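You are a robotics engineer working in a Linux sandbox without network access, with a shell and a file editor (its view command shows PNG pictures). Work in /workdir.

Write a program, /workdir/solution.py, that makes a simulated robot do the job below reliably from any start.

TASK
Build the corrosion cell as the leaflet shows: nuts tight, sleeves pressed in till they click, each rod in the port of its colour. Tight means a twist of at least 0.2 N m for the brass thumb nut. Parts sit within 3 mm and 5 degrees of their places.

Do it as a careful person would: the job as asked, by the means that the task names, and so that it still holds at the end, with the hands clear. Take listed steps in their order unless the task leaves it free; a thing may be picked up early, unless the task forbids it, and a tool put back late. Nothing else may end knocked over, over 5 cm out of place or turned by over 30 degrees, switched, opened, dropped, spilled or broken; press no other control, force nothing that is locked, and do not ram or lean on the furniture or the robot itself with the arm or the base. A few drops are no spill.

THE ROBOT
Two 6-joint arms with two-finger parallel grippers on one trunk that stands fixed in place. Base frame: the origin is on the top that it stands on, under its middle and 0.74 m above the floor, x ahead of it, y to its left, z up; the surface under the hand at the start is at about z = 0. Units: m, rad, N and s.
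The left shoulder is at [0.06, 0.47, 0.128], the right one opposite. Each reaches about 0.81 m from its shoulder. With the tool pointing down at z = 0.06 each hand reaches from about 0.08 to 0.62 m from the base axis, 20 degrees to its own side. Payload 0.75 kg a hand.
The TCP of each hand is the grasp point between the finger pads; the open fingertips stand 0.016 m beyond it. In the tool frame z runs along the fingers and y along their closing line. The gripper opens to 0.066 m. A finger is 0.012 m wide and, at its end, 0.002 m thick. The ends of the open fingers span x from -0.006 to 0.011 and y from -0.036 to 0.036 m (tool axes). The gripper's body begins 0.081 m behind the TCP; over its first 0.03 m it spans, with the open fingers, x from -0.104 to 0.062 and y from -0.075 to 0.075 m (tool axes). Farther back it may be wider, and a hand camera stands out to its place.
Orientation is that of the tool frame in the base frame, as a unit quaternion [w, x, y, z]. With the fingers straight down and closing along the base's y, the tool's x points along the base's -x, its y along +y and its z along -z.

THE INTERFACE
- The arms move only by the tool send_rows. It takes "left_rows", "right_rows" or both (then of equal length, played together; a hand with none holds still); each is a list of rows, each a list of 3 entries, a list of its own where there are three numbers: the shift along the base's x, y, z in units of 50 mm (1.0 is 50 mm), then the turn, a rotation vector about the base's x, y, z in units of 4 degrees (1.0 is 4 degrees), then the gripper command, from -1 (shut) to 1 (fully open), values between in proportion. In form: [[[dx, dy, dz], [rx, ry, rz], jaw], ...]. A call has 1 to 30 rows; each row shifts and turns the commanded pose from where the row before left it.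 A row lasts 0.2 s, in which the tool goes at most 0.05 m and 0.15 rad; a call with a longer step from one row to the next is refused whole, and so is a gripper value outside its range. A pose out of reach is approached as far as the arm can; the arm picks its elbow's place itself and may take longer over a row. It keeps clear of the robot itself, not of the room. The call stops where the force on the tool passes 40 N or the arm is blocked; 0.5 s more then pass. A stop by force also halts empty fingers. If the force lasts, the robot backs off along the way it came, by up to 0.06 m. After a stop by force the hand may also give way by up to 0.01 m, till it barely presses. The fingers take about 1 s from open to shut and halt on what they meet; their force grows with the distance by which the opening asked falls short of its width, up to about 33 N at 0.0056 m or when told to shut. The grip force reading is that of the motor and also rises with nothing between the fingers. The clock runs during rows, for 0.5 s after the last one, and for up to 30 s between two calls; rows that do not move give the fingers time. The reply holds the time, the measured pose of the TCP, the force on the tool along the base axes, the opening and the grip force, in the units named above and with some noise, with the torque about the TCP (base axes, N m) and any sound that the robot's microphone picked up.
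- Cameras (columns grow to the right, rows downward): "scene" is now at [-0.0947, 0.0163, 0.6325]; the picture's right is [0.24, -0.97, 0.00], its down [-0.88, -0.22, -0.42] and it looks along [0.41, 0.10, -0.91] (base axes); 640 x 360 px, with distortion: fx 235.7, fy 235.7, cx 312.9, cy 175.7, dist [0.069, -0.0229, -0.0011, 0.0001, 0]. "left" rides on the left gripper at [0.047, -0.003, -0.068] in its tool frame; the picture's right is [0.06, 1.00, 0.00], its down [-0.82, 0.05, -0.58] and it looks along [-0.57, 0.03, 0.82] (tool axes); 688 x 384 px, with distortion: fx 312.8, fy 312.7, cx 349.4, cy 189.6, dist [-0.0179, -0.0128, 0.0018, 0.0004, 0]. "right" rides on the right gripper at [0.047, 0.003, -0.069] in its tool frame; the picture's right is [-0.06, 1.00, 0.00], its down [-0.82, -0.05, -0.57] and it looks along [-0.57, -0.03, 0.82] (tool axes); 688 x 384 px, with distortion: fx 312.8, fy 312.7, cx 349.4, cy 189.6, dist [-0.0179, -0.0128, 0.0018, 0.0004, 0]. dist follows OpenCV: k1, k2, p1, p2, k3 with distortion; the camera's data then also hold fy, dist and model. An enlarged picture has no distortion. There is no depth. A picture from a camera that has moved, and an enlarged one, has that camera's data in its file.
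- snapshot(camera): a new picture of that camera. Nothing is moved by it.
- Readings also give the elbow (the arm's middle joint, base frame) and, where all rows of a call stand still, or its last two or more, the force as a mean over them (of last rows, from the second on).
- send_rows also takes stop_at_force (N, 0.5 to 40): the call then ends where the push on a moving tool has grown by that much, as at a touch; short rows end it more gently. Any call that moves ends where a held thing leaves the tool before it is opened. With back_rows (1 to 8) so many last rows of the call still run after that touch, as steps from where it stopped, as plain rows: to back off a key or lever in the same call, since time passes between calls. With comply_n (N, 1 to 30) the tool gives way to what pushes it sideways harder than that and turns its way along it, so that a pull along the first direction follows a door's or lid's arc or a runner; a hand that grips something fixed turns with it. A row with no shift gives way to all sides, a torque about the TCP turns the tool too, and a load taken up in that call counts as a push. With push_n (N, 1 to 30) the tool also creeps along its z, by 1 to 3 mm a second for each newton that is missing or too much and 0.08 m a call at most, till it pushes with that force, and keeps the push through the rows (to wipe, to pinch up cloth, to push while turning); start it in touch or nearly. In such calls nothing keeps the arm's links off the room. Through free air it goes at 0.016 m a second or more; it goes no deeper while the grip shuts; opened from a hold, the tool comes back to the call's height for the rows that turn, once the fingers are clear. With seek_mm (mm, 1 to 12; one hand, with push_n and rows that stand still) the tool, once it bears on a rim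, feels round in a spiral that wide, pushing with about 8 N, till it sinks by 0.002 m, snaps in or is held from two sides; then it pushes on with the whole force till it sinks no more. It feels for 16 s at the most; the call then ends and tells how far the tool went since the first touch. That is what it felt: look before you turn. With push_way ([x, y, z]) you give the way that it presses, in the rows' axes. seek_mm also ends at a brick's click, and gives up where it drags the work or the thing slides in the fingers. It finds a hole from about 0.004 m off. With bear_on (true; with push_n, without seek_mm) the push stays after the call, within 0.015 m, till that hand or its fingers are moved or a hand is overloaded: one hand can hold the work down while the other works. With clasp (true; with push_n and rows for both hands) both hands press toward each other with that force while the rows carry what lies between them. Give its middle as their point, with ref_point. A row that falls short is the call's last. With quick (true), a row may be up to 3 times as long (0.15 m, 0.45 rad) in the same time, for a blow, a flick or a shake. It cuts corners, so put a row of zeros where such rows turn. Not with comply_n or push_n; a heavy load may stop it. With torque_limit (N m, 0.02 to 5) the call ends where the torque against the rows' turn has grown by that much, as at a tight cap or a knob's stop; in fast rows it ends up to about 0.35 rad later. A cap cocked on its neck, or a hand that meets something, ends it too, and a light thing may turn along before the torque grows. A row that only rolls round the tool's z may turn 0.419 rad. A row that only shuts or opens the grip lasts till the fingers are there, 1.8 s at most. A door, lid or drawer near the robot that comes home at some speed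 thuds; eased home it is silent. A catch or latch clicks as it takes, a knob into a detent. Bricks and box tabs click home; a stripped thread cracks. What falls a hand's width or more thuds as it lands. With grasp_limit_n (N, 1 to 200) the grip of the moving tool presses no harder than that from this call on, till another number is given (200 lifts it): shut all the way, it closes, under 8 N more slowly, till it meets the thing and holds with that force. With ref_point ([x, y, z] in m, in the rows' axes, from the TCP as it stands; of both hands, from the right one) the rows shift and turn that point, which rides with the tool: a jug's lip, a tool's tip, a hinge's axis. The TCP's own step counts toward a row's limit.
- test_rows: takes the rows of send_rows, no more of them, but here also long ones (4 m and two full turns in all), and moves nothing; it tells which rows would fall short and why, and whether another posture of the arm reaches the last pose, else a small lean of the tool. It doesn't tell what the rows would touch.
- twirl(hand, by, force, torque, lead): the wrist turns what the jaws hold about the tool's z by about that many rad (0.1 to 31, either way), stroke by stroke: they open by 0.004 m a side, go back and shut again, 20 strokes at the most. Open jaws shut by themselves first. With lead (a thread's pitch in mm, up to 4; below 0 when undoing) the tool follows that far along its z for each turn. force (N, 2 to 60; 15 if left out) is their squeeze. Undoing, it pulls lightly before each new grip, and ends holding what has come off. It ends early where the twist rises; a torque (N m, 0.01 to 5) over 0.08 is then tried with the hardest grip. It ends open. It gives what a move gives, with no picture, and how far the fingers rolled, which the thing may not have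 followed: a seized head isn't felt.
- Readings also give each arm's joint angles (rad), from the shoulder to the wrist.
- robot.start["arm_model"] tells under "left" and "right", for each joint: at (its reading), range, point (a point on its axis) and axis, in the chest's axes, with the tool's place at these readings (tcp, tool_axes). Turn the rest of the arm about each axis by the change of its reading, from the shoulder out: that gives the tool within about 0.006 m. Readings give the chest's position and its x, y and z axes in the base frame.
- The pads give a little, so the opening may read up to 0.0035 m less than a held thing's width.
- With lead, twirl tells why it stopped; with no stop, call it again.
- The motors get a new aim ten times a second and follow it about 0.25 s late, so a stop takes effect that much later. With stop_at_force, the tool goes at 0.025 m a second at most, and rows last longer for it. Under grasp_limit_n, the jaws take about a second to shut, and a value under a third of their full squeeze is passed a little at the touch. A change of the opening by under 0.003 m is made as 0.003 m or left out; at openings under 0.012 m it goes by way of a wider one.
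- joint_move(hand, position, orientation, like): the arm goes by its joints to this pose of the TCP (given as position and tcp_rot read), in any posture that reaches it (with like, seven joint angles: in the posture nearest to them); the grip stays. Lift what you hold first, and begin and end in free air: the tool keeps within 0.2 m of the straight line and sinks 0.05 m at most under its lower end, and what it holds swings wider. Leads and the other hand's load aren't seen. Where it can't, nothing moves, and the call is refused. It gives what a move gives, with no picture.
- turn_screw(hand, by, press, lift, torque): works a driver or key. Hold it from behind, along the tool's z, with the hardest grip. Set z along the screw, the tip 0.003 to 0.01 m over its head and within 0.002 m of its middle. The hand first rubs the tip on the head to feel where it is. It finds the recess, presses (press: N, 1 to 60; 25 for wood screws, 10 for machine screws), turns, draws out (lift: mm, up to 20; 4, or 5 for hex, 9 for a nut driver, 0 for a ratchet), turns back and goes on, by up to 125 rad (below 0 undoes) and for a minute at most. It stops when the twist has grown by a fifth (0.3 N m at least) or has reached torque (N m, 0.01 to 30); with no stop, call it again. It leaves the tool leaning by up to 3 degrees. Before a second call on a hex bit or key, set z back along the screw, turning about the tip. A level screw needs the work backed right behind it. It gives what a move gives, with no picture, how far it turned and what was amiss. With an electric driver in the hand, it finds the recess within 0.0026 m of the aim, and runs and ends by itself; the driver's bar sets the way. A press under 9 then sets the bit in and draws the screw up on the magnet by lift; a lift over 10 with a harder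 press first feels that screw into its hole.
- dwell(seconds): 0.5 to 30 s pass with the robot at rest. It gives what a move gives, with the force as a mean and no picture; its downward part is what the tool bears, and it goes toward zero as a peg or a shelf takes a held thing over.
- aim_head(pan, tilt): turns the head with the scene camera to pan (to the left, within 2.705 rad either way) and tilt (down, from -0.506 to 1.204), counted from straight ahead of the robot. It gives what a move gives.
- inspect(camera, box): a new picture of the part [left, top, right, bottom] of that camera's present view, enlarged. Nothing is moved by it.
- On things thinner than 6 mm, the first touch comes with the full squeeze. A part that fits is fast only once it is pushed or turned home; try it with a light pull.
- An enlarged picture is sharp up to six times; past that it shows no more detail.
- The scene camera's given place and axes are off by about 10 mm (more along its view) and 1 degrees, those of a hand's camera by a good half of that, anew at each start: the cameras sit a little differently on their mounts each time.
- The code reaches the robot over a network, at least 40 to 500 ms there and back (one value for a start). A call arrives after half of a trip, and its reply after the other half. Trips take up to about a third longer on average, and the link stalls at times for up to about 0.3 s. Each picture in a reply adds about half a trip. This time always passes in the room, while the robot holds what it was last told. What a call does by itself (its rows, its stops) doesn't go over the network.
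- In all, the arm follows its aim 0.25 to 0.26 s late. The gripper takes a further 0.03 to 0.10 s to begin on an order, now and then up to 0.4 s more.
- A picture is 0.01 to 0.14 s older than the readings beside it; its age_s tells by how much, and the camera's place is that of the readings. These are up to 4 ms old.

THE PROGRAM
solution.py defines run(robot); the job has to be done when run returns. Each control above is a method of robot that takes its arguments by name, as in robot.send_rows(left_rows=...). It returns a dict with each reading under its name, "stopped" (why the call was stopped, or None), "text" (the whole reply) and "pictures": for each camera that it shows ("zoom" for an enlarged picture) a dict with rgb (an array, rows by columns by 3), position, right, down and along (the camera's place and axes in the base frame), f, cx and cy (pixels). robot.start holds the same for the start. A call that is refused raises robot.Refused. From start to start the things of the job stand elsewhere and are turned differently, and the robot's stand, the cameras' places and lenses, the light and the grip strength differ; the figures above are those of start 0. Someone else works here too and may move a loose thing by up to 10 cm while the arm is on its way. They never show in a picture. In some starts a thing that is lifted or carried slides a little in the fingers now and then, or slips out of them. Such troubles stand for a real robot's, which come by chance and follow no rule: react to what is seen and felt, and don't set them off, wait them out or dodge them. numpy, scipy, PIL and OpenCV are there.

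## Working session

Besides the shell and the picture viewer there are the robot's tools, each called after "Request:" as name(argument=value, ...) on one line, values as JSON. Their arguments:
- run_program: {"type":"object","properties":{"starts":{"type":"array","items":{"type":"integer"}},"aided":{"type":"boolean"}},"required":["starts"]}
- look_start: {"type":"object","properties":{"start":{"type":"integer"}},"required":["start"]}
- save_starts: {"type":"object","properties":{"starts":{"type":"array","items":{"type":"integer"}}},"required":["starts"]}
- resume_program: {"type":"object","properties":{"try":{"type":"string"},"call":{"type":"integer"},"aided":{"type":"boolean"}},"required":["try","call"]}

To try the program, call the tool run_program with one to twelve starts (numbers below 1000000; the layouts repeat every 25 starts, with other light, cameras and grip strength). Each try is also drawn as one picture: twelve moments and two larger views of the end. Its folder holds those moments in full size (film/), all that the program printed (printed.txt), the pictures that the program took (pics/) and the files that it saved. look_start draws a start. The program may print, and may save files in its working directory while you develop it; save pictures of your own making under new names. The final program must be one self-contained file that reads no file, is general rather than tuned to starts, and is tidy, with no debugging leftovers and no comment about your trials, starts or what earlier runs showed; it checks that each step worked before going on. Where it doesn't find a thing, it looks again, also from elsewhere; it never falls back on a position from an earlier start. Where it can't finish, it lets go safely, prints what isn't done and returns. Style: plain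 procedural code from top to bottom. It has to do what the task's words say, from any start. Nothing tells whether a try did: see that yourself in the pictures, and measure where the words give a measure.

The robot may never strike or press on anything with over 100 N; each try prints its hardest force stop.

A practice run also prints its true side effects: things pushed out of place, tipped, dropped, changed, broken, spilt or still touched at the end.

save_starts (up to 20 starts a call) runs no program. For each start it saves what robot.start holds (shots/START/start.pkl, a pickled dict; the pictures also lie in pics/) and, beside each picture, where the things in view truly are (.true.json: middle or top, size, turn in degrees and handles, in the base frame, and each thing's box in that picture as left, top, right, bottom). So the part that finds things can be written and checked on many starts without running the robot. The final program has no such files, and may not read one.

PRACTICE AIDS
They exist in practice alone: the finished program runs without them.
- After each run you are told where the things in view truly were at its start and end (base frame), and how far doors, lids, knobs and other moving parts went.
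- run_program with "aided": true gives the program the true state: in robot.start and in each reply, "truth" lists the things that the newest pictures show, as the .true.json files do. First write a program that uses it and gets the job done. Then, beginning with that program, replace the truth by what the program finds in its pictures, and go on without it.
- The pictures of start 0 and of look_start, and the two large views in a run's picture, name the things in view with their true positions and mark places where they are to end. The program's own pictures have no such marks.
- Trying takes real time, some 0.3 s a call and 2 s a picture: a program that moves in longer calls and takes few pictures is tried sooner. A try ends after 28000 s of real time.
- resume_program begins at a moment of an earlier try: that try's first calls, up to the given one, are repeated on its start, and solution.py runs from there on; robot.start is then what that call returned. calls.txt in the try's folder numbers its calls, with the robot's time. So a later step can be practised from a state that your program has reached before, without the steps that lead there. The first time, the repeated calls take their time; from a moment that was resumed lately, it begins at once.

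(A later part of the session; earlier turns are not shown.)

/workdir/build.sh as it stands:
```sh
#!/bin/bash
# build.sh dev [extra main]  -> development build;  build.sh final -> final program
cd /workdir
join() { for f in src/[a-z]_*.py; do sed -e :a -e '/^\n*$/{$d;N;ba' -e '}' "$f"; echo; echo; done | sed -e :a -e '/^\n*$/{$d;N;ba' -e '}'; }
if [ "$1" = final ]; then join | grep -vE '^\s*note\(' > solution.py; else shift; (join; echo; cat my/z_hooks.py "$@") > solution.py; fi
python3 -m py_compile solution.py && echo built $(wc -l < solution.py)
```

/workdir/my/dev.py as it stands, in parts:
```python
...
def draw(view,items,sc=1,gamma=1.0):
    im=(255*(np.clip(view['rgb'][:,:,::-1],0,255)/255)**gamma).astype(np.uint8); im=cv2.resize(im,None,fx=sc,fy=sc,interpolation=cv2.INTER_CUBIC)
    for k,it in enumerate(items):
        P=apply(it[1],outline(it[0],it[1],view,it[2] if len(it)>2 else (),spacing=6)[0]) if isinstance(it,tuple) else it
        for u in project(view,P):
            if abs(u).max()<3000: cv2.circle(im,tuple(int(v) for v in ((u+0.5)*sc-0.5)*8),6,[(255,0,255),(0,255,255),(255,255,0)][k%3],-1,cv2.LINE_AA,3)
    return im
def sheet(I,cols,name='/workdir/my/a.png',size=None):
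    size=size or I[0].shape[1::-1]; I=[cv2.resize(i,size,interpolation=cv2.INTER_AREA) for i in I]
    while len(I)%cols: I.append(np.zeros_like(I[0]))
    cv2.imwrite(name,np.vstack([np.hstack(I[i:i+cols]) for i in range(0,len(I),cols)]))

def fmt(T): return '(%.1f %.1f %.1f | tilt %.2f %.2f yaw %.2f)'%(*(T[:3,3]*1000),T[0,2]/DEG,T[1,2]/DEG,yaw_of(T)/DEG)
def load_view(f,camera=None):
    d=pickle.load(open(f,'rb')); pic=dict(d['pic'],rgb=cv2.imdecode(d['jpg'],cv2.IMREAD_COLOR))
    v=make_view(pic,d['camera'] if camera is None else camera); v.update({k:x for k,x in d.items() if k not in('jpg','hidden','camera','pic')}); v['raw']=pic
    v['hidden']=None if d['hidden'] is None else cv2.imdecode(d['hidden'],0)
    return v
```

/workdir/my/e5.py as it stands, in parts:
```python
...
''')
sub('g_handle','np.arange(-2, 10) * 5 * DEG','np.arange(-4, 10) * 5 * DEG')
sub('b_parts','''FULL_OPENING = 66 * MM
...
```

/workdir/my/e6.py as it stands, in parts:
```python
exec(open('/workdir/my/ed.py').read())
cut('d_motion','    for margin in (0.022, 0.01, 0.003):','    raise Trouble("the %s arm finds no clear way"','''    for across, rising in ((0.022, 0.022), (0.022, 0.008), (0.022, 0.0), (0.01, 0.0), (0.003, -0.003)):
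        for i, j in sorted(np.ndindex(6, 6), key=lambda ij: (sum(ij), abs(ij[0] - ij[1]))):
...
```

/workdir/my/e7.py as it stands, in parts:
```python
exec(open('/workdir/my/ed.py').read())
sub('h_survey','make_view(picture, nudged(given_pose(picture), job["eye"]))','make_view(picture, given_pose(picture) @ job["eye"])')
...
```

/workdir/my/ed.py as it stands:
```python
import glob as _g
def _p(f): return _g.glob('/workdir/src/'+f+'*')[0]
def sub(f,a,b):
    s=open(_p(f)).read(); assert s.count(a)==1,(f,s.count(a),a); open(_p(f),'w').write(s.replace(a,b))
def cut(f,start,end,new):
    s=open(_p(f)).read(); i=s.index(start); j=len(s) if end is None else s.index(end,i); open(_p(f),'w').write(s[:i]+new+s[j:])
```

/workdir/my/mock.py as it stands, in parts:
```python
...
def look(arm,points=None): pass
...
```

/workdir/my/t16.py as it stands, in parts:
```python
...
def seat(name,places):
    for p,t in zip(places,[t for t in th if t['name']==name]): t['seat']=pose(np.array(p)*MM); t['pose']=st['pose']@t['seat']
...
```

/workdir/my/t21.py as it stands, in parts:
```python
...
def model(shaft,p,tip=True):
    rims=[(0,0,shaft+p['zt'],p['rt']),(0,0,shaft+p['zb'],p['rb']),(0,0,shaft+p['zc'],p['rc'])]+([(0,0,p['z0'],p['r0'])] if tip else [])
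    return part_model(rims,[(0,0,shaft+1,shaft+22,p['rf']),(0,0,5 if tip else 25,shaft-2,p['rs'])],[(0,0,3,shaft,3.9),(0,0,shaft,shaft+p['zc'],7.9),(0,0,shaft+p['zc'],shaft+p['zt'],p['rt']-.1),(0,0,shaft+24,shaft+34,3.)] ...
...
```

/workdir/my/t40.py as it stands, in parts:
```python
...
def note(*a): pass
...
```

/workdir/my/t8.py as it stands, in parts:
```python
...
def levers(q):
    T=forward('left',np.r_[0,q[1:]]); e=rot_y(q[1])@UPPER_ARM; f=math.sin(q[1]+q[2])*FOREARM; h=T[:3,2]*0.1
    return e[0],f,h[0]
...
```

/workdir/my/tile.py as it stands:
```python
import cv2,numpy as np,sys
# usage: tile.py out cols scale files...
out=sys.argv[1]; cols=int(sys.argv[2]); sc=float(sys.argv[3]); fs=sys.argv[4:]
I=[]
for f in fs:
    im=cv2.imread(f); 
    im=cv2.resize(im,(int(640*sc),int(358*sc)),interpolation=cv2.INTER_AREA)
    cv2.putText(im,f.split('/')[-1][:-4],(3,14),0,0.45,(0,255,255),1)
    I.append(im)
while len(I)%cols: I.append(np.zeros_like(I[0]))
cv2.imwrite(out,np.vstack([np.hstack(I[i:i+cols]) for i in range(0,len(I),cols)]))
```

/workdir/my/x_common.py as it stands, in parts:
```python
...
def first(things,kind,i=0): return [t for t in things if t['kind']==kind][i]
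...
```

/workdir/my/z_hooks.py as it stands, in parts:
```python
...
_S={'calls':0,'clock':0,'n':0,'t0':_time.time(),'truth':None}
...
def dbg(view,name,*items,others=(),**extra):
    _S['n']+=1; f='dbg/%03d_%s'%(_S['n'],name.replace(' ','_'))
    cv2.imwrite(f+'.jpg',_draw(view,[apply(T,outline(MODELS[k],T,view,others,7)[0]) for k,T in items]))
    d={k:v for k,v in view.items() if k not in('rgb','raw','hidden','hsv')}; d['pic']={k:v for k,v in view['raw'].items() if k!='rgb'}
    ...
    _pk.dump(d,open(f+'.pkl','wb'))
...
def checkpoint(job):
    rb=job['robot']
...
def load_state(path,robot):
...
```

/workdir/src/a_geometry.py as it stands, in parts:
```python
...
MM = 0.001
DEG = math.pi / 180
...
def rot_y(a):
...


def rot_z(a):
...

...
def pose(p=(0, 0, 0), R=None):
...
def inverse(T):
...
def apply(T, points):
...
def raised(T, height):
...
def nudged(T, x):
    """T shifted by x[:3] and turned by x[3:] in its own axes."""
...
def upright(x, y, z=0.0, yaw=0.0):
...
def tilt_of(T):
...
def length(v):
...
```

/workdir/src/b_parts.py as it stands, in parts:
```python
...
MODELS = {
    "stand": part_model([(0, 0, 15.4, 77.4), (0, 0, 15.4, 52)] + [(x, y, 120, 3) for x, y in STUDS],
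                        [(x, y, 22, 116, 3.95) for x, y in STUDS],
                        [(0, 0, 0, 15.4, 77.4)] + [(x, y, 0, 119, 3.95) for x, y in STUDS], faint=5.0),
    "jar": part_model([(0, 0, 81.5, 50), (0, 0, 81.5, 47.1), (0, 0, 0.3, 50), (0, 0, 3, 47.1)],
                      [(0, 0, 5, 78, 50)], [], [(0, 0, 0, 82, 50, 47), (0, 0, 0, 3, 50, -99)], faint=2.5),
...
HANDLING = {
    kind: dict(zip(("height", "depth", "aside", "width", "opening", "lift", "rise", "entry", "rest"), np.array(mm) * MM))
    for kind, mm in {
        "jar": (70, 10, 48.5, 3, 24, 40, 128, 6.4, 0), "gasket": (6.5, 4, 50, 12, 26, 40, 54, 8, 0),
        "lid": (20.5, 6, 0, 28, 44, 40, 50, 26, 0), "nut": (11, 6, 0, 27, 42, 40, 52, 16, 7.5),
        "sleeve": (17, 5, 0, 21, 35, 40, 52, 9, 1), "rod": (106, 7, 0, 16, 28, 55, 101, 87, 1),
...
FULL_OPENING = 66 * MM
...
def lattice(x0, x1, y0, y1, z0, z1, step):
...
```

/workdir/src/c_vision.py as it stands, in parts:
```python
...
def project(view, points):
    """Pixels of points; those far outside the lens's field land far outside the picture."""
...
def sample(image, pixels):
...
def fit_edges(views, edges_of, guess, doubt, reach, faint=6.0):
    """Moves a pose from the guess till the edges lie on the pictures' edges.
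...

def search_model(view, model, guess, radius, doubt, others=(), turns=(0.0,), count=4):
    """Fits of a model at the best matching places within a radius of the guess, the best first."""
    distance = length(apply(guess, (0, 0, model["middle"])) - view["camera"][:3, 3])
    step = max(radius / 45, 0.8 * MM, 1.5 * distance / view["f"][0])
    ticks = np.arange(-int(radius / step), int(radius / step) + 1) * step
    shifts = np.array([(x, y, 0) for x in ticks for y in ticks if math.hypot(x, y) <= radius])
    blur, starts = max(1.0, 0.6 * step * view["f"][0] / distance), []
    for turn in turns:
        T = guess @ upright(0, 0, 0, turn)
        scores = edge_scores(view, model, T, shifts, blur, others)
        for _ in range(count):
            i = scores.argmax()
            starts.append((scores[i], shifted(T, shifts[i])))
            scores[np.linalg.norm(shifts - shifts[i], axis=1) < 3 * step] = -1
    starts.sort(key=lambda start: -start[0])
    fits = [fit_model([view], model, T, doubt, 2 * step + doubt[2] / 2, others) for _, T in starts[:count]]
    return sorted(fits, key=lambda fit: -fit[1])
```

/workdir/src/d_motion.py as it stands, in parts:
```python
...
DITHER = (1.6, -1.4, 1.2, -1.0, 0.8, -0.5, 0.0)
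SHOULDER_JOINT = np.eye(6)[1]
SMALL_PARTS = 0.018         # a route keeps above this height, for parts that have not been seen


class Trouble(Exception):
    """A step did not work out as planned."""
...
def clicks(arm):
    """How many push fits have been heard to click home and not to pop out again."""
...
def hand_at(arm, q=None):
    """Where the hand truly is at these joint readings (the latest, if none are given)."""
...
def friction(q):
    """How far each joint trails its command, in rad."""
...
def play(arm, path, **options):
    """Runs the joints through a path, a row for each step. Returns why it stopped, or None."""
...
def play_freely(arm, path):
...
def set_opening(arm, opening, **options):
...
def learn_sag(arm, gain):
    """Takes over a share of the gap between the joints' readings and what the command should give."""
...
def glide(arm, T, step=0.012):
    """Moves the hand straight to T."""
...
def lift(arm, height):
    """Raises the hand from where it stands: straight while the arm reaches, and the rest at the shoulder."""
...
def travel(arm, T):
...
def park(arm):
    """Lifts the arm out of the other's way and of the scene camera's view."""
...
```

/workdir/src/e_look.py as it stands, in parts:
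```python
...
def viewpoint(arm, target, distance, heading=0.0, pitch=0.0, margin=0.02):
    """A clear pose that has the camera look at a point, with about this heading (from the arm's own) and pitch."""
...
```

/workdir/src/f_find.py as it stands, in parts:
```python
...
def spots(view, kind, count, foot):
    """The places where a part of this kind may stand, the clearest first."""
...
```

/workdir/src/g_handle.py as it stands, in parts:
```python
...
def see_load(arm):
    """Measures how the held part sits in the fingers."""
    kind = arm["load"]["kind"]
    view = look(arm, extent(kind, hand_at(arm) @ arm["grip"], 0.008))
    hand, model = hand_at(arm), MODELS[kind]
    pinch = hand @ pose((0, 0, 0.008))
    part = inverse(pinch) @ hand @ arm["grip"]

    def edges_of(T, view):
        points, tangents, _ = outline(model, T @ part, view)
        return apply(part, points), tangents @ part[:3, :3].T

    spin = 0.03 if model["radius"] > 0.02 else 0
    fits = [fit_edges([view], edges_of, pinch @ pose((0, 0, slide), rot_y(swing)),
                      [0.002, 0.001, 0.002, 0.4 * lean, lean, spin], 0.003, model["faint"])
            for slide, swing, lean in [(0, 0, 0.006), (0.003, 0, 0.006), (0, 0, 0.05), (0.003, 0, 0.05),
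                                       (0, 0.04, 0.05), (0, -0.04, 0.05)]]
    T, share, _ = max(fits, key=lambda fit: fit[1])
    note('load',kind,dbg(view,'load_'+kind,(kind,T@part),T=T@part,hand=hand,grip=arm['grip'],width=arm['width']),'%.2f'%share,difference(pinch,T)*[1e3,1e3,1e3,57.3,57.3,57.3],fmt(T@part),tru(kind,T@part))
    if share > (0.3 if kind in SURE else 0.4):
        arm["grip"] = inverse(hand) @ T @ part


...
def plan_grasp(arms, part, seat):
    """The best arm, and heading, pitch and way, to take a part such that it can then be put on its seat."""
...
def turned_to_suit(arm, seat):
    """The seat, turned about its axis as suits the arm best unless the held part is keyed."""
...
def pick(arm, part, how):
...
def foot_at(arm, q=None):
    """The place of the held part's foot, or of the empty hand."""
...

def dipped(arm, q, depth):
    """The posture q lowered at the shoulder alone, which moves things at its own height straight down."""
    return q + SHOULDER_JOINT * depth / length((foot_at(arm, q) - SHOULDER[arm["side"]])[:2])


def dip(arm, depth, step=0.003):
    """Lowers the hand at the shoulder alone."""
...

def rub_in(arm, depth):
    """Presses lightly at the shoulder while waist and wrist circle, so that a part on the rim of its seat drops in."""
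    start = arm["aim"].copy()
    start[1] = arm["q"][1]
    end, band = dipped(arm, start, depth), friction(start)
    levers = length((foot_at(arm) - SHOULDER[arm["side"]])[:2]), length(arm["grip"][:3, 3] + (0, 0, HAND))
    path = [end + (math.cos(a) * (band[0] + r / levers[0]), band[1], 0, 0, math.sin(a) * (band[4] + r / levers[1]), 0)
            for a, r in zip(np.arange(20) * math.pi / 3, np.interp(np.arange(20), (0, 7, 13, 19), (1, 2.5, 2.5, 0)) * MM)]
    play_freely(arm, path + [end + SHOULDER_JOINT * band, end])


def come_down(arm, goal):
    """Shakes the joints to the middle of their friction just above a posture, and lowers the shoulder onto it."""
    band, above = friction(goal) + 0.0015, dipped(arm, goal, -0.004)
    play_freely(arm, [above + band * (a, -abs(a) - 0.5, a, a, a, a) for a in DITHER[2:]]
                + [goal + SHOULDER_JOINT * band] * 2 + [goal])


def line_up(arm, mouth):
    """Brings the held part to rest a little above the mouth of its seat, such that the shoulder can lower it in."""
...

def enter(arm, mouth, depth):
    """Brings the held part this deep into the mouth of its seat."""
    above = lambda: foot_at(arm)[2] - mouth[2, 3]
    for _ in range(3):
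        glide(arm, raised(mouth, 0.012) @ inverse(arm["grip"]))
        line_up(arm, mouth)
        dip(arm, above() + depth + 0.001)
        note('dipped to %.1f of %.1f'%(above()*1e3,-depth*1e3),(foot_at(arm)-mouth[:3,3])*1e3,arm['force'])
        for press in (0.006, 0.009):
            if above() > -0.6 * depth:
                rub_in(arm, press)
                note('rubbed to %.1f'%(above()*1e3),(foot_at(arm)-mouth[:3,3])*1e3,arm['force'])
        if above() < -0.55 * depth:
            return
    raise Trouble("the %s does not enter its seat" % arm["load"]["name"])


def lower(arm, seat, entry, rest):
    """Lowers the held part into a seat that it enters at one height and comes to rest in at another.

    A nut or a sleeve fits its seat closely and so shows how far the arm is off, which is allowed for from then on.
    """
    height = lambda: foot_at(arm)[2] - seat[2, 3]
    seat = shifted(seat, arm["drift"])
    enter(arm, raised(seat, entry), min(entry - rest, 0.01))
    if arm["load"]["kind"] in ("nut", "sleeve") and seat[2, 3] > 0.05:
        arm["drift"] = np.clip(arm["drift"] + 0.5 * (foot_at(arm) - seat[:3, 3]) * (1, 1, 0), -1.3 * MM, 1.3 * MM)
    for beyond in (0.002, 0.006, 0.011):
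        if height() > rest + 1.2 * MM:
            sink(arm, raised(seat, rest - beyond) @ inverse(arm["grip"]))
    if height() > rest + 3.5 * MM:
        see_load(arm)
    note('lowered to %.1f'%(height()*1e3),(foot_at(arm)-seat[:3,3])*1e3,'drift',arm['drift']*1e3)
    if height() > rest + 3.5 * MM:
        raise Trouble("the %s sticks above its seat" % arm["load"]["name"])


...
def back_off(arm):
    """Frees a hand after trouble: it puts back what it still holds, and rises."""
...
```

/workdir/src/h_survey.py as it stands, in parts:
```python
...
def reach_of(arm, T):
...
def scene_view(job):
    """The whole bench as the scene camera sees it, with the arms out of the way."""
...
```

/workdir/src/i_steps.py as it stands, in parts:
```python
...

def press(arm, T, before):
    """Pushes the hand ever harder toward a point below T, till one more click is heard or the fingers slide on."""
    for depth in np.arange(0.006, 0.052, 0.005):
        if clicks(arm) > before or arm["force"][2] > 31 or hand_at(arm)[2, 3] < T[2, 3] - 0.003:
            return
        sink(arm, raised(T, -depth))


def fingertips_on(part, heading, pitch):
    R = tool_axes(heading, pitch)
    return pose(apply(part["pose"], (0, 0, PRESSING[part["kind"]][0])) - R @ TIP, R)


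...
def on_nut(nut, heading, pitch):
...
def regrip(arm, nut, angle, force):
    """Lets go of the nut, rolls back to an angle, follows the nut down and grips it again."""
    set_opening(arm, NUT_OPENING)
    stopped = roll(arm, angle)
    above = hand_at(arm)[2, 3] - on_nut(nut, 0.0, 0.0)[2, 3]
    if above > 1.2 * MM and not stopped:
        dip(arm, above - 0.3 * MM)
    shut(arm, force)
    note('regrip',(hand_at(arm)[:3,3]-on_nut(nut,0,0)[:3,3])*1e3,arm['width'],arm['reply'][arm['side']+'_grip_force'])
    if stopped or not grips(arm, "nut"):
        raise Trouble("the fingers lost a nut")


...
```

```bash
cd /workdir && cat > my/e8.py <<'E'
exec(open('/workdir/my/ed.py').read())
cut('g_handle','''    spin = 0.03 if model["radius"] > 0.02 else 0''','''    note('load',''','''    def fit(slide, swing, lean):
        doubt = [0.002, 0.001, 0.002, 0.4 * lean, lean, 0.03 if model["radius"] > 0.02 else 0]
        T, share, _ = fit_edges([view], edges_of, pinch @ pose((0, 0, slide), rot_y(swing)), doubt, 0.003, model["faint"])
        return share - 0.3 * abs(swing), T

    fits = [fit(*start) for start in [(0, 0, 0.006), (0.003, 0, 0.006), (0, 0, 0.05), (0.003, 0, 0.05),
                                      (0, 0.04, 0.05), (0, -0.04, 0.05)]]
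    if max(share for share, _ in fits) < 0.55:
        fits += [fit(0.006, 0, 0.02)] + [fit(0.001, 0.12 * k, 0.08) for k in (-3, -2, -1, 1, 2, 3)]
    share, T = max(fits, key=lambda entry: entry[0])
''')
cut('g_handle','def rub_in(','def come_down(','''def rub_in(arm, mouth, depth):
    """Presses lightly at the shoulder while waist and wrist circle, so that a part on the rim of its seat drops in."""
    start = arm["aim"].copy()
    start[1] = arm["q"][1]
    end, band = dipped(arm, start, depth), friction(start)
    moves, miss = levers(arm, start)[[0, 4], :2], (foot_at(arm) - mouth[:3, 3])[:2]
    end[[0, 4]] -= np.linalg.lstsq(moves.T, miss * (1 - MM / max(length(miss), MM)), rcond=0.1)[0]
    radii = np.interp(np.arange(20), (0, 7, 13, 19), (1, 2.5, 2.5, 0)) * MM
    path = [end + (math.cos(a) * (band[0] + r / length(moves[0])), band[1], 0, 0,
                   math.sin(a) * (band[4] + r / max(length(moves[1]), 0.15)), 0)
            for a, r in zip(np.arange(20) * math.pi / 3, radii)]
    play_freely(arm, path + [end + SHOULDER_JOINT * band, end])


''')
sub('g_handle','def dipped(','''def levers(arm, q):
    """How the held part's foot, or the empty hand, moves as each joint turns."""
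    return np.array([foot_at(arm, q + 0.001 * joint) - foot_at(arm, q) for joint in np.eye(6)]) / 0.001


def dipped(''')
cut('g_handle','def enter(','def lower(','''def enter(arm, mouth, depth):
    """Brings the held part this deep, and upright, into the mouth of its seat."""
    above = lambda: foot_at(arm)[2] - mouth[2, 3]
    leans = lambda: tilt_of(inverse(mouth) @ hand_at(arm) @ arm["grip"]) > 6 * DEG
    for _ in range(3):
        glide(arm, raised(hand_at(arm), max(0, 0.004 - above())))
        glide(arm, raised(mouth, 0.012) @ inverse(arm["grip"]))
        line_up(arm, mouth)
        dip(arm, above() + depth + 0.001)
        note('dipped to %.1f of %.1f'%(above()*1e3,-depth*1e3),(foot_at(arm)-mouth[:3,3])*1e3,arm['force'])
        for press in (0.006, 0.009):
            if -0.6 * depth < above() < 2.5 * MM and not leans():
                rub_in(arm, mouth, press)
                see_load(arm)
                note('rubbed to %.1f'%(above()*1e3),(foot_at(arm)-mouth[:3,3])*1e3,arm['force'])
        if above() < -0.55 * depth and not leans():
            return
    raise Trouble("the %s does not enter its seat" % arm["load"]["name"])


''')
sub('g_handle','''        glide(arm, raised(hand_at(arm), max(0, 0.004 - above())))
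''','''        if above() < 0.002:
            lift(arm, 0.008 - above())
''')
cut('i_steps','def press(arm','def fingertips_on','''def press(arm, T, before):
    """Pushes straight down, ever harder, till one more click is heard or the hand sinks past T."""
    start = arm["q"].copy()
    for force in np.arange(9, 39, 3):
        if clicks(arm) > before or hand_at(arm)[2, 3] < T[2, 3] - 0.003 or length(arm["force"]) > 36:
            return
        if play(arm, [start - force * levers(arm, start)[:, 2] / STIFFNESS] * 2):
            return
        note('press',force,(hand_at(arm)[:3,3]-T[:3,3])*1e3,arm['force'],arm['width'])


''')
sub('d_motion','SHOULDER_JOINT = np.eye(6)[1]\n','SHOULDER_JOINT = np.eye(6)[1]\nSTIFFNESS = np.array([43, 240, 210, 10, 30, 9])     # of the joints, in N m/rad\n')
sub('i_steps','''    above = hand_at(arm)[2, 3] - on_nut(nut, 0.0, 0.0)[2, 3]
    if above > 1.2 * MM and not stopped:
        dip(arm, above - 0.3 * MM)
''','''    for attempt in range(3):
        above = hand_at(arm)[2, 3] - on_nut(nut, 0.0, 0.0)[2, 3]
        if above > (1.2 + attempt) * MM and not stopped:
            learn_sag(arm, 1.0 if attempt else 0.0)
            dip(arm, above - 0.3 * MM)
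''')
sub('c_vision','''def search_model(view, model, guess, radius, doubt, others=(), turns=(0.0,), count=4):
    """Fits of a model at the best matching places within a radius of the guess, the best first."""
''','''def search_model(view, model, guess, radius, doubt, others=(), alternatives=(), count=4):
    """Fits of a model at the best matching places within a radius of the guess or its alternatives, the best first."""
''')
sub('c_vision','''    for turn in turns:
        T = guess @ upright(0, 0, 0, turn)
''','''    for T in (guess, *alternatives):
''')
E
python3 my/e8.py && cat my/y2.py && ./build.sh dev
```

```text
def truth(arm,nut,tag):
    look(arm); note(tag,tru('nut',nut['pose']),tru('lid',nut['pose']@pose(-nut['seat'][:3,3]*(1,1,0)@nut['seat'][:3,:3])))
def _run(robot):
    job=load_state('/workdir/runs/028_start1/states/349.pkl',robot); ns=[t for t in job['things'] if t['kind']=='nut']
    global leave_nut
    def leave_nut(arm):
        set_opening(arm,NUT_OPENING); a=hand_at(arm)[:3,3]; g=arm['aim'].copy()
        play(arm,[g+(friction(g)+0.0015)*x*0.8 for x in DITHER[2:]]); note('after opening, dither moves by',(hand_at(arm)[:3,3]-a)*1e3); truth(arm,_S['nut'],'left'); lift(arm,0.05)
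    for step in (snug_down,tighten,tighten):
        for nut in ns: _S['nut']=nut; persist(job,step,nut,tries=2)
    build_cell_rest(job)
def build_cell_rest(job):
    things=job['things']
    install_all(job, "sleeve", [(x, y, LID_SEAT + z - SPIGOT) for _, (x, y, z) in PORTS[::-1]])
    for sleeve in [t for t in things if t['kind']=='sleeve']:
        if not sleeve["fast"]: persist(job, press_home, sleeve, tries=3)
    for colour in dict(PORTS):
        install_all(job, colour + " rod", [(x, y, ROD_SEAT) for c, (x, y, _) in PORTS if c == colour])
    for arm in job['arms']: park(arm)
built 2116
```

```bash
cd /workdir && cat > my/y3.py <<'E'
def fix_state(job):
    if np.shape(job['eye'])==(6,): job['eye']=nudged(np.eye(4),job['eye'])
    return job
def nearest(job,name,xy):
    return min([t for t in job['things'] if t['name']==name and t['pose'] is not None and t['seat'] is None],key=lambda t:length(t['pose'][:2,3]-xy))
def drop(job,part,x,y,z,tilt):
    place=upright(x,y,0)
    cost,arm,how=plan_grasp(job['arms'],part,upright(x,y,0.05 if 'rod' in part['kind'] else 0)); pick(arm,part,how)
    P=place@turned_to_suit(arm,raised(place,0.05)); P=raised(P,z); T=P@inverse(arm['grip'])
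    T=pose(T[:3,3],T[:3,:3]@rot_y(tilt*DEG)); travel(arm,T)
    set_opening(arm,0.04); arm['load']=None; part['pose']=None; arm['robot'].dwell(seconds=1.0); lift(arm,0.08); look(arm)
    show_truth('after drop',part['name'])
def show_truth(tag,name):
    note(tag,[(t['name'],np.round(np.array(t['centre'])*1e3),np.round(np.array(t['foot_top_z'])*1e3),t.get('yaw'),t.get('size')) for t in _S['truth'] if name.split()[-1] in t['name'].split() and t['foot_top_z'][0]<0.2])
def _run(robot):
    job=fix_state(load_state('/workdir/runs/033_start10/states/190.pkl',robot)); things=job['things']
    for name,xy,to in [('sleeve',(.322,.084),(.33,.33,.025,0)),('sleeve',(.329,.028),(.22,.27,.045,0)),('sleeve',(.316,-.021),(.32,.18,.09,5)),
                       ('sleeve',(.172,-.213),(.2,-.22,.04,20)),('nut',(.461,-.292),(.42,.0,.11,35)),('red rod',(.364,-.134),(.2,.13,.04,-8))]:
        try: drop(job,nearest(job,name,xy),*to)
        except Trouble as e:
            note('TROUBLE',e); [back_off(a) for a in job['arms']]
    v=scene_view(job); robot.snapshot(camera='scene'); truth=list(_S['truth'])
    for n in ('sleeve','nut','rod'): show_truth('scene',n)
    spots_=[np.array([.19,-.09,.02])]+[np.array(t['centre']) for t in truth if any(w in t['name'] for w in('sleeve','nut','graphite')) and t['centre'][2]<0.04 and not any(p['pose'] is not None and p['kind'] in('nut','sleeve') and length(p['pose'][:2,3]-t['centre'][:2])<0.02 for p in things)]
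    for p in spots_:
        arm=min(job['arms'],key=lambda a:reach_of(a,pose(p))); arm['opening']=FULL_OPENING
        for dist,h,pt in ((0.28,0,0),(0.16,0.0,0.3 if p is spots_[0] else 0),(0.16,1.5,0)):
            try: travel(arm,viewpoint(arm,p,dist,h,pt))
            except Trouble as e: note('no view',e); continue
            v=look(arm); a=dbg(v,'whole',p=p,truth=_S['truth']); v=look(arm,lattice(-1,1,-1,1,-1,1,2)*0.03+p); note('view',p*1e3,a,dbg(v,'zoom',p=p,truth=_S['truth']))
    for arm in job['arms']: park(arm)
    note('END STATE',checkpoint(job))
E
./build.sh dev my/y3.py
```

```text
built 2148
```

Request:
resume_program(try="033_start10", call=190, aided=true)

```text
start 10: the program ran to its end; ended at 671 s after 163 calls; force stops 0; side effects: none; picture: runs/034_start10/film.png
truly, at the start (base frame, m): cell stand middle [0.165, -0.029, 0.06], turned 168.0 degrees; glass jar middle [0.198, 0.162, 0.041], turned -71.0 degrees; orange rim gasket middle [0.359, 0.186, 0.006], turned -109.0 degrees; white cell lid middle [0.255, 0.371, 0.014], turned 97.0 degrees; green specimen rod middle [0.348, -0.269, 0.077], turned -97.0 degrees; purple gas tube middle [0.336, -0.36, 0.068], turned -97.0 degrees; red graphite rod middle [0.365, -0.132, 0.068], turned -97.0 degrees; red graphite rod middle [0.342, -0.315, 0.068], turned -97.0 degrees; blue reference electrode middle [0.354, -0.223, 0.068], turned -97.0 degrees; yellow temperature probe middle [0.359, -0.178, 0.068], turned -97.0 degrees; brass thumb nut middle [0.461, -0.288, 0.008], turned -121.0 degrees; brass thumb nut middle [0.535, -0.268, 0.008], turned 122.0 degrees; brass thumb nut middle [0.259, -0.167, 0.008], turned 108.0 degrees; black port sleeve middle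 [0.256, -0.421, 0.012], turned 96.0 degrees; black port sleeve middle [0.171, -0.213, 0.012], turned 94.0 degrees; black port sleeve middle [0.325, 0.031, 0.012], turned -135.0 degrees
truly, at the end (base frame, m): cell stand middle [0.165, -0.029, 0.06], turned 168.0 degrees; glass jar middle [0.165, -0.03, 0.05], turned -17.0 degrees; white cell lid middle [0.165, -0.03, 0.108], turned 168.0 degrees; green specimen rod middle [0.348, -0.269, 0.077], turned -97.0 degrees; purple gas tube middle [0.336, -0.36, 0.068], turned -97.0 degrees; red graphite rod middle [0.183, 0.088, 0.015], turned -6.0 degrees; red graphite rod middle [0.342, -0.315, 0.068], turned -97.0 degrees; blue reference electrode middle [0.354, -0.223, 0.068], turned -97.0 degrees; yellow temperature probe middle [0.359, -0.178, 0.068], turned -97.0 degrees; brass thumb nut middle [0.461, -0.289, 0.008], turned -121.0 degrees; brass thumb nut middle [0.535, -0.268, 0.008], turned 122.0 degrees; black port sleeve middle [0.256, -0.421, 0.012], turned 96.0 degrees; black port sleeve middle [0.189, -0.248, 0.011], turned 170.0 degrees; black port sleeve middle [0.199, 0.277, 0.011], turned -115.0 degrees; black port sleeve middle [0.318, 0.283, 0.012], turned 60.0 degrees; black port sleeve middle [0.112, -0.32, 0.012], turned 13.0 degrees
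calls 353 clock 671 real 668
```

```bash
cd /workdir; ls runs | tail -3; grep -E 'TROUBLE|after drop|scene |view |END|no view|heard' runs/034_start10/log.txt | sed -E 's/array//g' | cut -c1-420; ls runs/034_start10/states; ls runs/034_start10/dbg | grep jpg | tr '\n' ' '
```

```text
033_start6
033_start8
034_start10
[207|399|387] after drop [('black port sleeve', ([ 256., -421.,   12.]), ([ 0., 23.]), 96.0, [0.021, 0.021, 0.023]), ('black port sleeve', ([ 171., -213.,   12.]), ([ 0., 23.]), 94.0, [0.021, 0.021, 0.023]), ('black port sleeve', ([325.,  31.,  12.]), ([ 0., 23.]), -135.0, [0.021, 0.021, 0.023])]
[221|426|415] after drop [('black port sleeve', ([ 256., -421.,   12.]), ([ 0., 23.]), 96.0, [0.021, 0.021, 0.023]), ('black port sleeve', ([ 171., -213.,   12.]), ([ 0., 23.]), 94.0, [0.021, 0.021, 0.023]), ('black port sleeve', ([199., 277.,  11.]), ([-3., 25.]), -115.0, [0.021, 0.021, 0.023])]
[233|450|442]    > send_rows F [1.9, -1.2, -2.2] w 0.0397 | heard: thud
[236|455|446] after drop [('black port sleeve', ([ 256., -421.,   12.]), ([ 0., 23.]), 96.0, [0.021, 0.021, 0.023]), ('black port sleeve', ([ 171., -213.,   12.]), ([ 0., 23.]), 94.0, [0.021, 0.021, 0.023]), ('black port sleeve', ([199., 277.,  11.]), ([-3., 25.]), -115.0, [0.021, 0.021, 0.023])]
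[251|485|476] after drop [('black port sleeve', ([ 256., -421.,   12.]), ([ 0., 23.]), 96.0, [0.021, 0.021, 0.023]), ('black port sleeve', ([ 189., -248.,   11.]), ([-2., 23.]), 170.0, [0.021, 0.021, 0.023]), ('black port sleeve', ([199., 277.,  11.]), ([-3., 25.]), -115.0, [0.021, 0.021, 0.023])]
[260|500|494] TROUBLE a pose is out of the right arm's reach
[289|555|559] after drop [('green specimen rod', ([ 348., -269.,   77.]), ([  6., 147.]), -97.0, [0.016, 0.016, 0.141]), ('red graphite rod', ([183.,  88.,  15.]), ([-8., 38.]), -6.0, [0.016, 0.016, 0.123]), ('red graphite rod', ([ 342., -315.,   68.]), ([  6., 129.]), -97.0, [0.016, 0.016, 0.123])]
[301|564|573] scene view #21
[302|564|574] scene [('black port sleeve', ([ 256., -421.,   12.]), ([ 0., 23.]), 96.0, [0.021, 0.021, 0.023]), ('black port sleeve', ([ 189., -248.,   11.]), ([-2., 23.]), 170.0, [0.021, 0.021, 0.023]), ('black port sleeve', ([199., 277.,  11.]), ([-3., 25.]), -115.0, [0.021, 0.021, 0.023]), ('black port sleeve', ([318., 283.,  12.]), ([ 0., 23.]), 60.0, [0.021, 0.021, 0.023]), ('black port sleeve', ([ 112., -320., 
[302|564|574] scene [('brass thumb nut', ([ 461., -289.,    8.]), ([ 0., 15.]), -121.0, [0.027, 0.027, 0.015]), ('brass thumb nut', ([ 535., -268.,    8.]), ([ 0., 15.]), 122.0, [0.027, 0.027, 0.015])]
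[302|564|574] scene [('green specimen rod', ([ 348., -269.,   77.]), ([  6., 147.]), -97.0, [0.016, 0.016, 0.141]), ('red graphite rod', ([183.,  88.,  15.]), ([-8., 38.]), -6.0, [0.016, 0.016, 0.123]), ('red graphite rod', ([ 342., -315.,   68.]), ([  6., 129.]), -97.0, [0.016, 0.016, 0.123])]
[305|574|580] view [190. -90.  20.] #22 #23
[308|578|584] view [190. -90.  20.] #24 #25
[311|583|589] view [190. -90.  20.] #26 #27
[316|598|602] view [183.  88.  15.] #28 #29
[319|602|606] view [183.  88.  15.] #30 #31
[322|607|611] view [183.  88.  15.] #32 #33
[326|618|621] view [ 189. -248.   11.] #34 #35
[329|622|625] view [ 189. -248.   11.] #36 #37
[332|628|630] view [ 189. -248.   11.] #38 #39
[337|642|642] view [199. 277.  11.] #40 #41
[340|646|646] view [199. 277.  11.] #42 #43
[343|651|651] view [199. 277.  11.] #44 #45
[346|656|656] view [318. 283.  12.] #46 #47
[349|660|660] view [318. 283.  12.] #48 #49
[352|665|665] view [318. 283.  12.] #50 #51
[353|671|668] END STATE 
[353|671|668] END rss 289 MB cpu 24
353.pkl
001_sleeve.jpg 002_sleeve.jpg 003_load_sleeve.jpg 004_sleeve.jpg 005_sleeve.jpg 006_load_sleeve.jpg 007_sleeve.jpg 008_sleeve.jpg 009_load_sleeve.jpg 010_sleeve.jpg 011_sleeve.jpg 012_load_sleeve.jpg 013_nut.jpg 014_nut.jpg 015_load_nut.jpg 016_load_nut.jpg 017_load_nut.jpg 018_rod.jpg 019_rod.jpg 020_load_rod.jpg 021_scene.jpg 022_whole.jpg 023_zoom.jpg 024_whole.jpg 025_zoom.jpg 026_whole.jpg 027_zoom.jpg 028_whole.jpg 029_zoom.jpg 030_whole.jpg 031_zoom.jpg 032_whole.jpg 033_zoom.jpg 034_whole.jpg 035_zoom.jpg 036_whole.jpg 037_zoom.jpg 038_whole.jpg 039_zoom.jpg 040_whole.jpg 041_zoom.jpg 042_whole.jpg 043_zoom.jpg 044_whole.jpg 045_zoom.jpg 046_whole.jpg 047_zoom.jpg 048_whole.jpg 049_zoom.jpg 050_whole.jpg 051_zoom.jpg 
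```

```bash
cd /workdir; python3 my/tile.py my/o1.png 4 0.48 runs/034_start10/dbg/0{22,23,25,27,28,29,31,33,34,35,37,39,40,41,43,45,46,47,49,51}_*.jpg; python3 -c "
import cv2; i=cv2.imread('runs/034_start10/dbg/021_scene.jpg'); print(i.shape); cv2.imwrite('my/o2.png',cv2.resize(i,None,fx=0.55,fy=0.55,interpolation=cv2.INTER_AREA))"
```

```text
(999, 2296, 3)
```

View /workdir/my/o1.png

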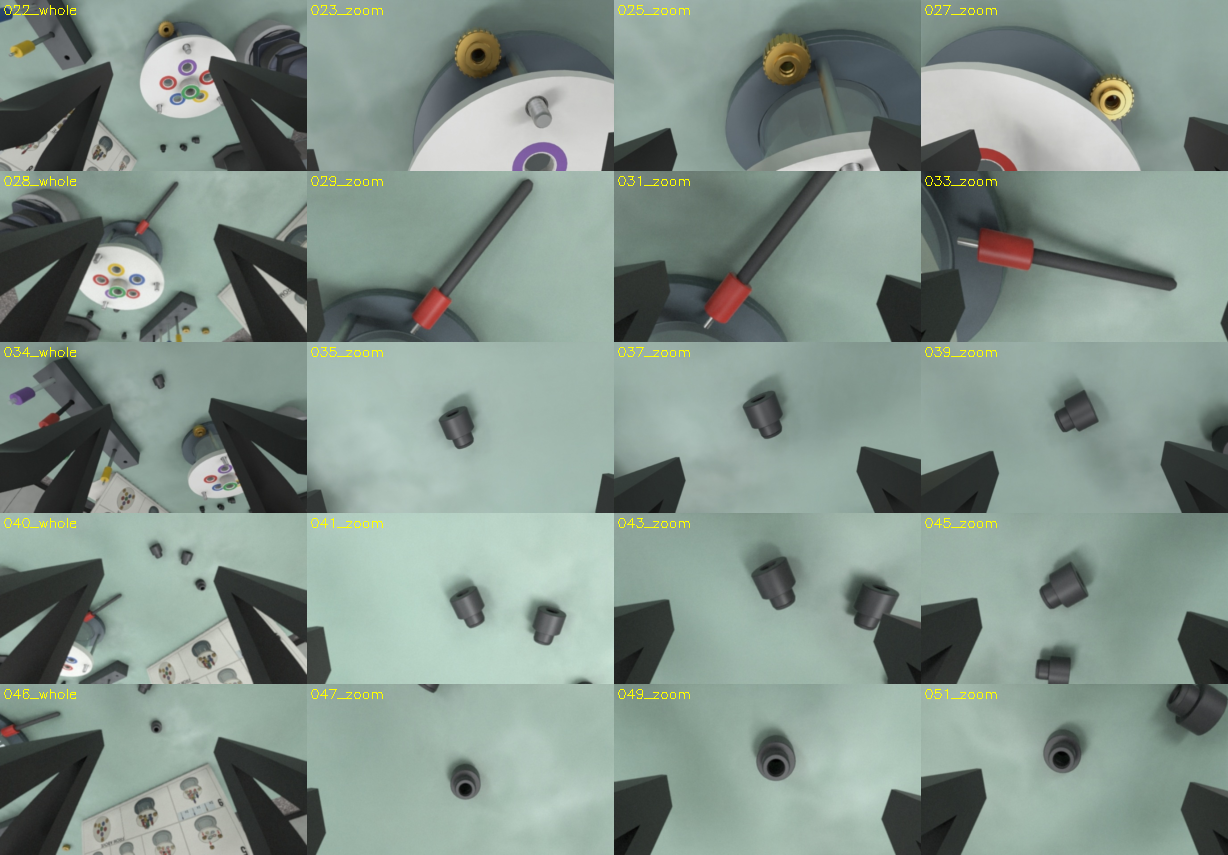

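View /workdir/my/o2.png

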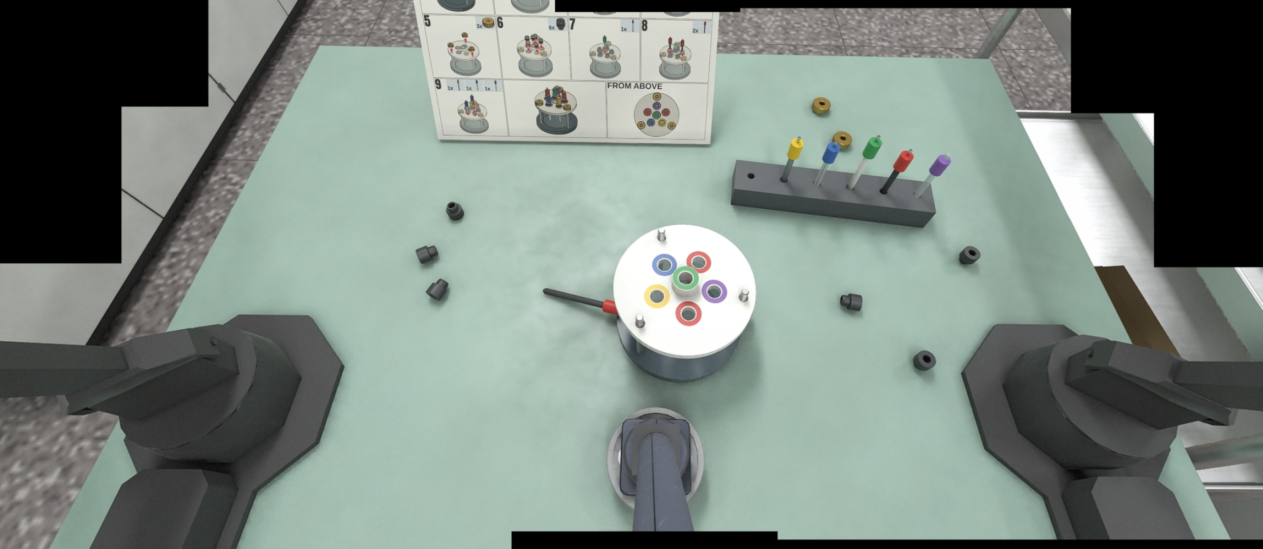

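```bash
cd /workdir && cat > my/t42.py <<'E'
exec(open('/workdir/my/dev.py').read())
import time
def note(*a): pass
def lies(kind,middle):
    c=pose((0,0,-HANDLING[kind]['height']))
    R=[np.eye(3),rot_y(math.pi)]+[rot_z(a)@rot_y(math.pi/2) for a in np.arange(12)*30*DEG]
    return [pose(middle,r)@c for r in R]
I=[]
for n,kind,z in [(25,'nut',.02),(27,'nut',.02),(37,'sleeve',0),(45,'sleeve',0),(49,'sleeve',0),(51,'sleeve',0)]:
    v=load_view('runs/034_start10/dbg/%03d_zoom.pkl'%n); p=v['p'].copy()
    col='brass' if kind=='nut' else 'black'
    pl=spots(v,kind,3,z); p[:2]=min(pl,key=lambda q:length(q-p[:2]))
    G=lies(kind,p); t=time.time()
    f=search_model(v,MODELS[kind],G[0],0.01,[0.006]*3+[0.15,0.15,0],(),G[1:],6)
    print(n,[(round(s,2),round(tilt_of(T)/DEG)) for T,s,_ in f],fmt(f[0][0]),'%.1fs'%(time.time()-t))
    im=draw(v,[(MODELS[kind],f[0][0])],3); u=(project(v,p)*3).astype(int); u=np.clip(u,200,np.array(im.shape[1::-1])-200); I.append(im[u[1]-200:u[1]+200,u[0]-200:u[0]+200])
sheet(I,3)
E
python3 my/t42.py
```

```text
25 [(0.74, 179), (0.71, 3), (0.71, 179), (0.49, 91), (0.41, 4), (0.4, 177)] (174.0 -106.2 29.9 | tilt -0.46 -0.29 yaw 65.26) 0.4s
27 [(0.6, 13), (0.6, 13), (0.59, 13), (0.59, 175), (0.57, 178), (0.56, 174)] (172.0 -106.0 17.1 | tilt 12.34 -2.05 yaw 0.00) 0.5s
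37 [(0.38, 175), (0.37, 175), (0.36, 2), (0.36, 2), (0.35, 176), (0.34, 3)] (189.8 -248.2 28.7 | tilt 3.68 -3.87 yaw -92.82) 0.5s
45 [(0.7, 90), (0.48, 1), (0.47, 4), (0.39, 5), (0.38, 175), (0.35, 6)] (217.8 271.5 9.5 | tilt -51.89 24.29 yaw 154.89) 0.5s
49 [(0.78, 2), (0.76, 179), (0.54, 174), (0.5, 7), (0.48, 176), (0.47, 175)] (326.2 279.9 -9.6 | tilt 1.78 -1.75 yaw -0.00) 0.5s
51 [(0.78, 2), (0.78, 2), (0.76, 179), (0.76, 179), (0.55, 8), (0.4, 176)] (326.3 279.5 -9.5 | tilt 1.24 1.86 yaw 0.00) 0.5s
```

View /workdir/my/a.png

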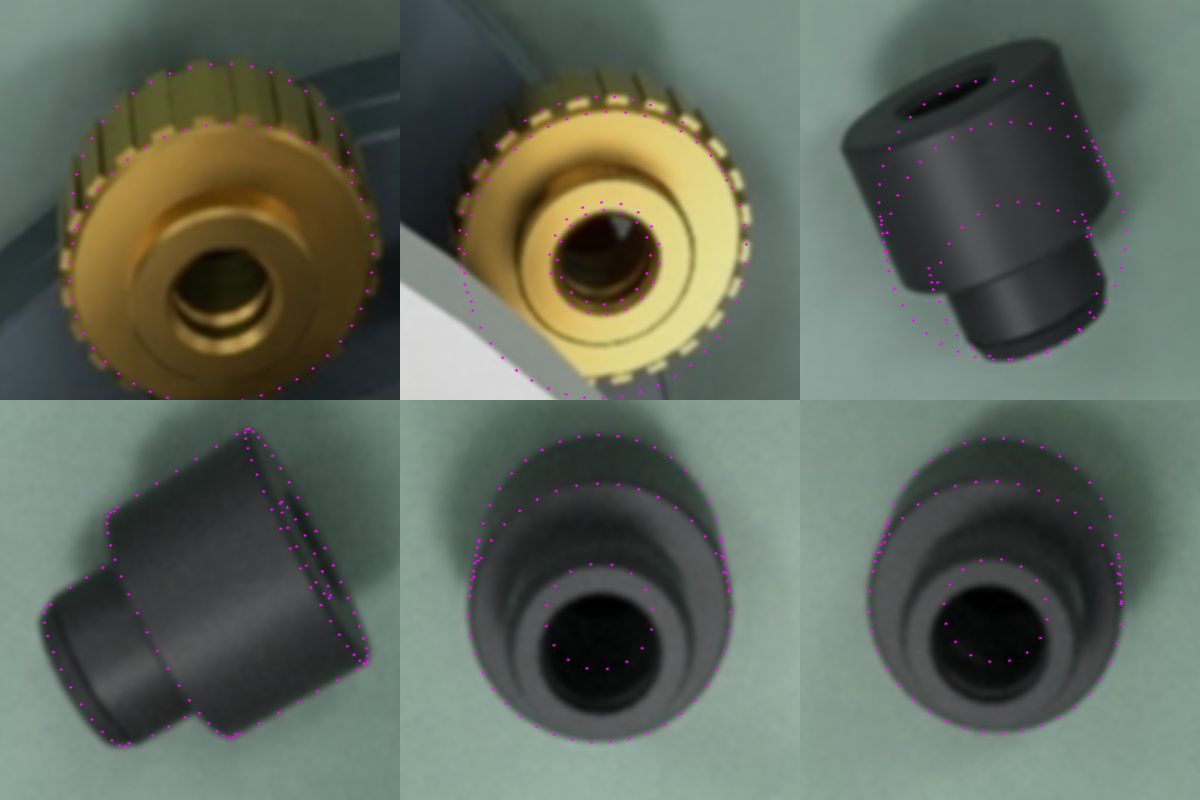

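```bash
cd /workdir && cat > my/t43.py <<'E'
exec(open('/workdir/my/dev.py').read())
def note(*a): pass
for kind,ns,z in (('nut',(23,25,27),.0154),('sleeve',(47,49,51),0)):
    res=[]
    for n in ns:
        v=load_view('runs/034_start10/dbg/%03d_zoom.pkl'%n); p=v['p'].copy()
        pl=spots(v,kind,3,z); p[:2]=min(pl,key=lambda q:length(q-p[:2]))
        G=pose((*p[:2],z+(0.0155 if kind=='nut' else 0.0224)),rot_y(math.pi))
        T,s,_=search_model(v,MODELS[kind],G,0.008,[0.004,0.004,0.0005,0.004,0.004,0],[(MODELS['lid']['solids'],upright(.168,-.031,.094))])[0]
        a=np.linspace(0,2*math.pi,90); rs=np.arange(3,10,0.2)
        prof=np.array([sample(v['rgb'],project(v,apply(T,np.c_[r*MM*np.cos(a),r*MM*np.sin(a),0*a]))[None])[0] for r in rs])
        g=np.median(np.linalg.norm(prof[2:]-prof[:-2],axis=2),axis=1)
        print(kind,n,fmt(T),'%.2f'%s,' '.join('%.1f:%.0f'%(r,x) for r,x in zip(rs[1:],g) if x>4))
E
python3 my/t43.py
```

```text
nut 23 (173.5 -106.9 30.9 | tilt -0.00 0.01 yaw -130.37) 0.62 3.2:5 3.4:10 3.6:17 3.8:24 4.0:26 4.2:32 4.4:30 4.6:29 4.8:30 5.0:16 5.2:6 7.8:5 8.0:7 8.2:11 8.4:10 8.6:8 8.8:5 9.0:5 9.2:4 9.6:5
nut 25 (173.3 -106.5 31.0 | tilt 0.01 -0.00 yaw -36.05) 0.64 3.2:9 3.4:11 3.6:22 3.8:30 4.0:17 4.2:9 4.4:16 4.6:22 4.8:23 5.0:18 5.2:14 5.4:17 5.6:11 5.8:6 6.0:4 7.6:4 7.8:5 8.0:5 8.2:4 8.4:4
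nut 27 (175.1 -106.2 31.0 | tilt -0.02 -0.00 yaw 16.21) 0.66 3.2:14 3.4:15 3.6:21 3.8:26 4.0:23 4.2:25 4.4:32 4.6:50 4.8:44 5.0:34 5.2:25 5.4:33 5.6:12 5.8:8 6.0:6 6.2:5 6.4:5 6.6:4 7.2:6 7.4:23 7.6:30 7.8:20 8.0:26 8.2:31 8.4:34 8.6:28 8.8:22 9.0:35 9.2:28 9.4:21 9.6:12
sleeve 47 (326.6 279.7 22.4 | tilt -0.05 0.02 yaw -46.87) 0.77 3.4:5 3.6:5 3.8:9 4.0:19 4.2:34 4.4:48 4.6:52 4.8:45 5.0:29 5.2:14 5.4:5 5.8:4 6.0:10 6.2:20 6.4:27 6.6:34 6.8:31 7.0:20 7.2:13 7.4:12 7.6:8 7.8:5
sleeve 49 (326.5 279.5 22.7 | tilt -0.03 0.00 yaw -8.85) 0.68 3.4:5 3.6:7 3.8:5 4.0:11 4.2:25 4.4:46 4.6:65 4.8:59 5.0:34 5.2:11 6.0:9 6.2:23 6.4:32 6.6:34 6.8:22 7.0:12 7.2:17 7.4:13 7.6:8 7.8:5 8.4:4 8.6:4
sleeve 51 (326.6 279.9 22.6 | tilt -0.02 0.00 yaw -5.84) 0.68 3.6:6 3.8:5 4.0:11 4.2:25 4.4:44 4.6:56 4.8:51 5.0:29 5.2:12 6.0:7 6.2:18 6.4:26 6.6:19 6.8:16 7.0:10 7.2:10 7.4:12 7.6:8 7.8:5 8.0:4 8.2:5 8.4:5 8.6:5 8.8:5 9.0:5
```

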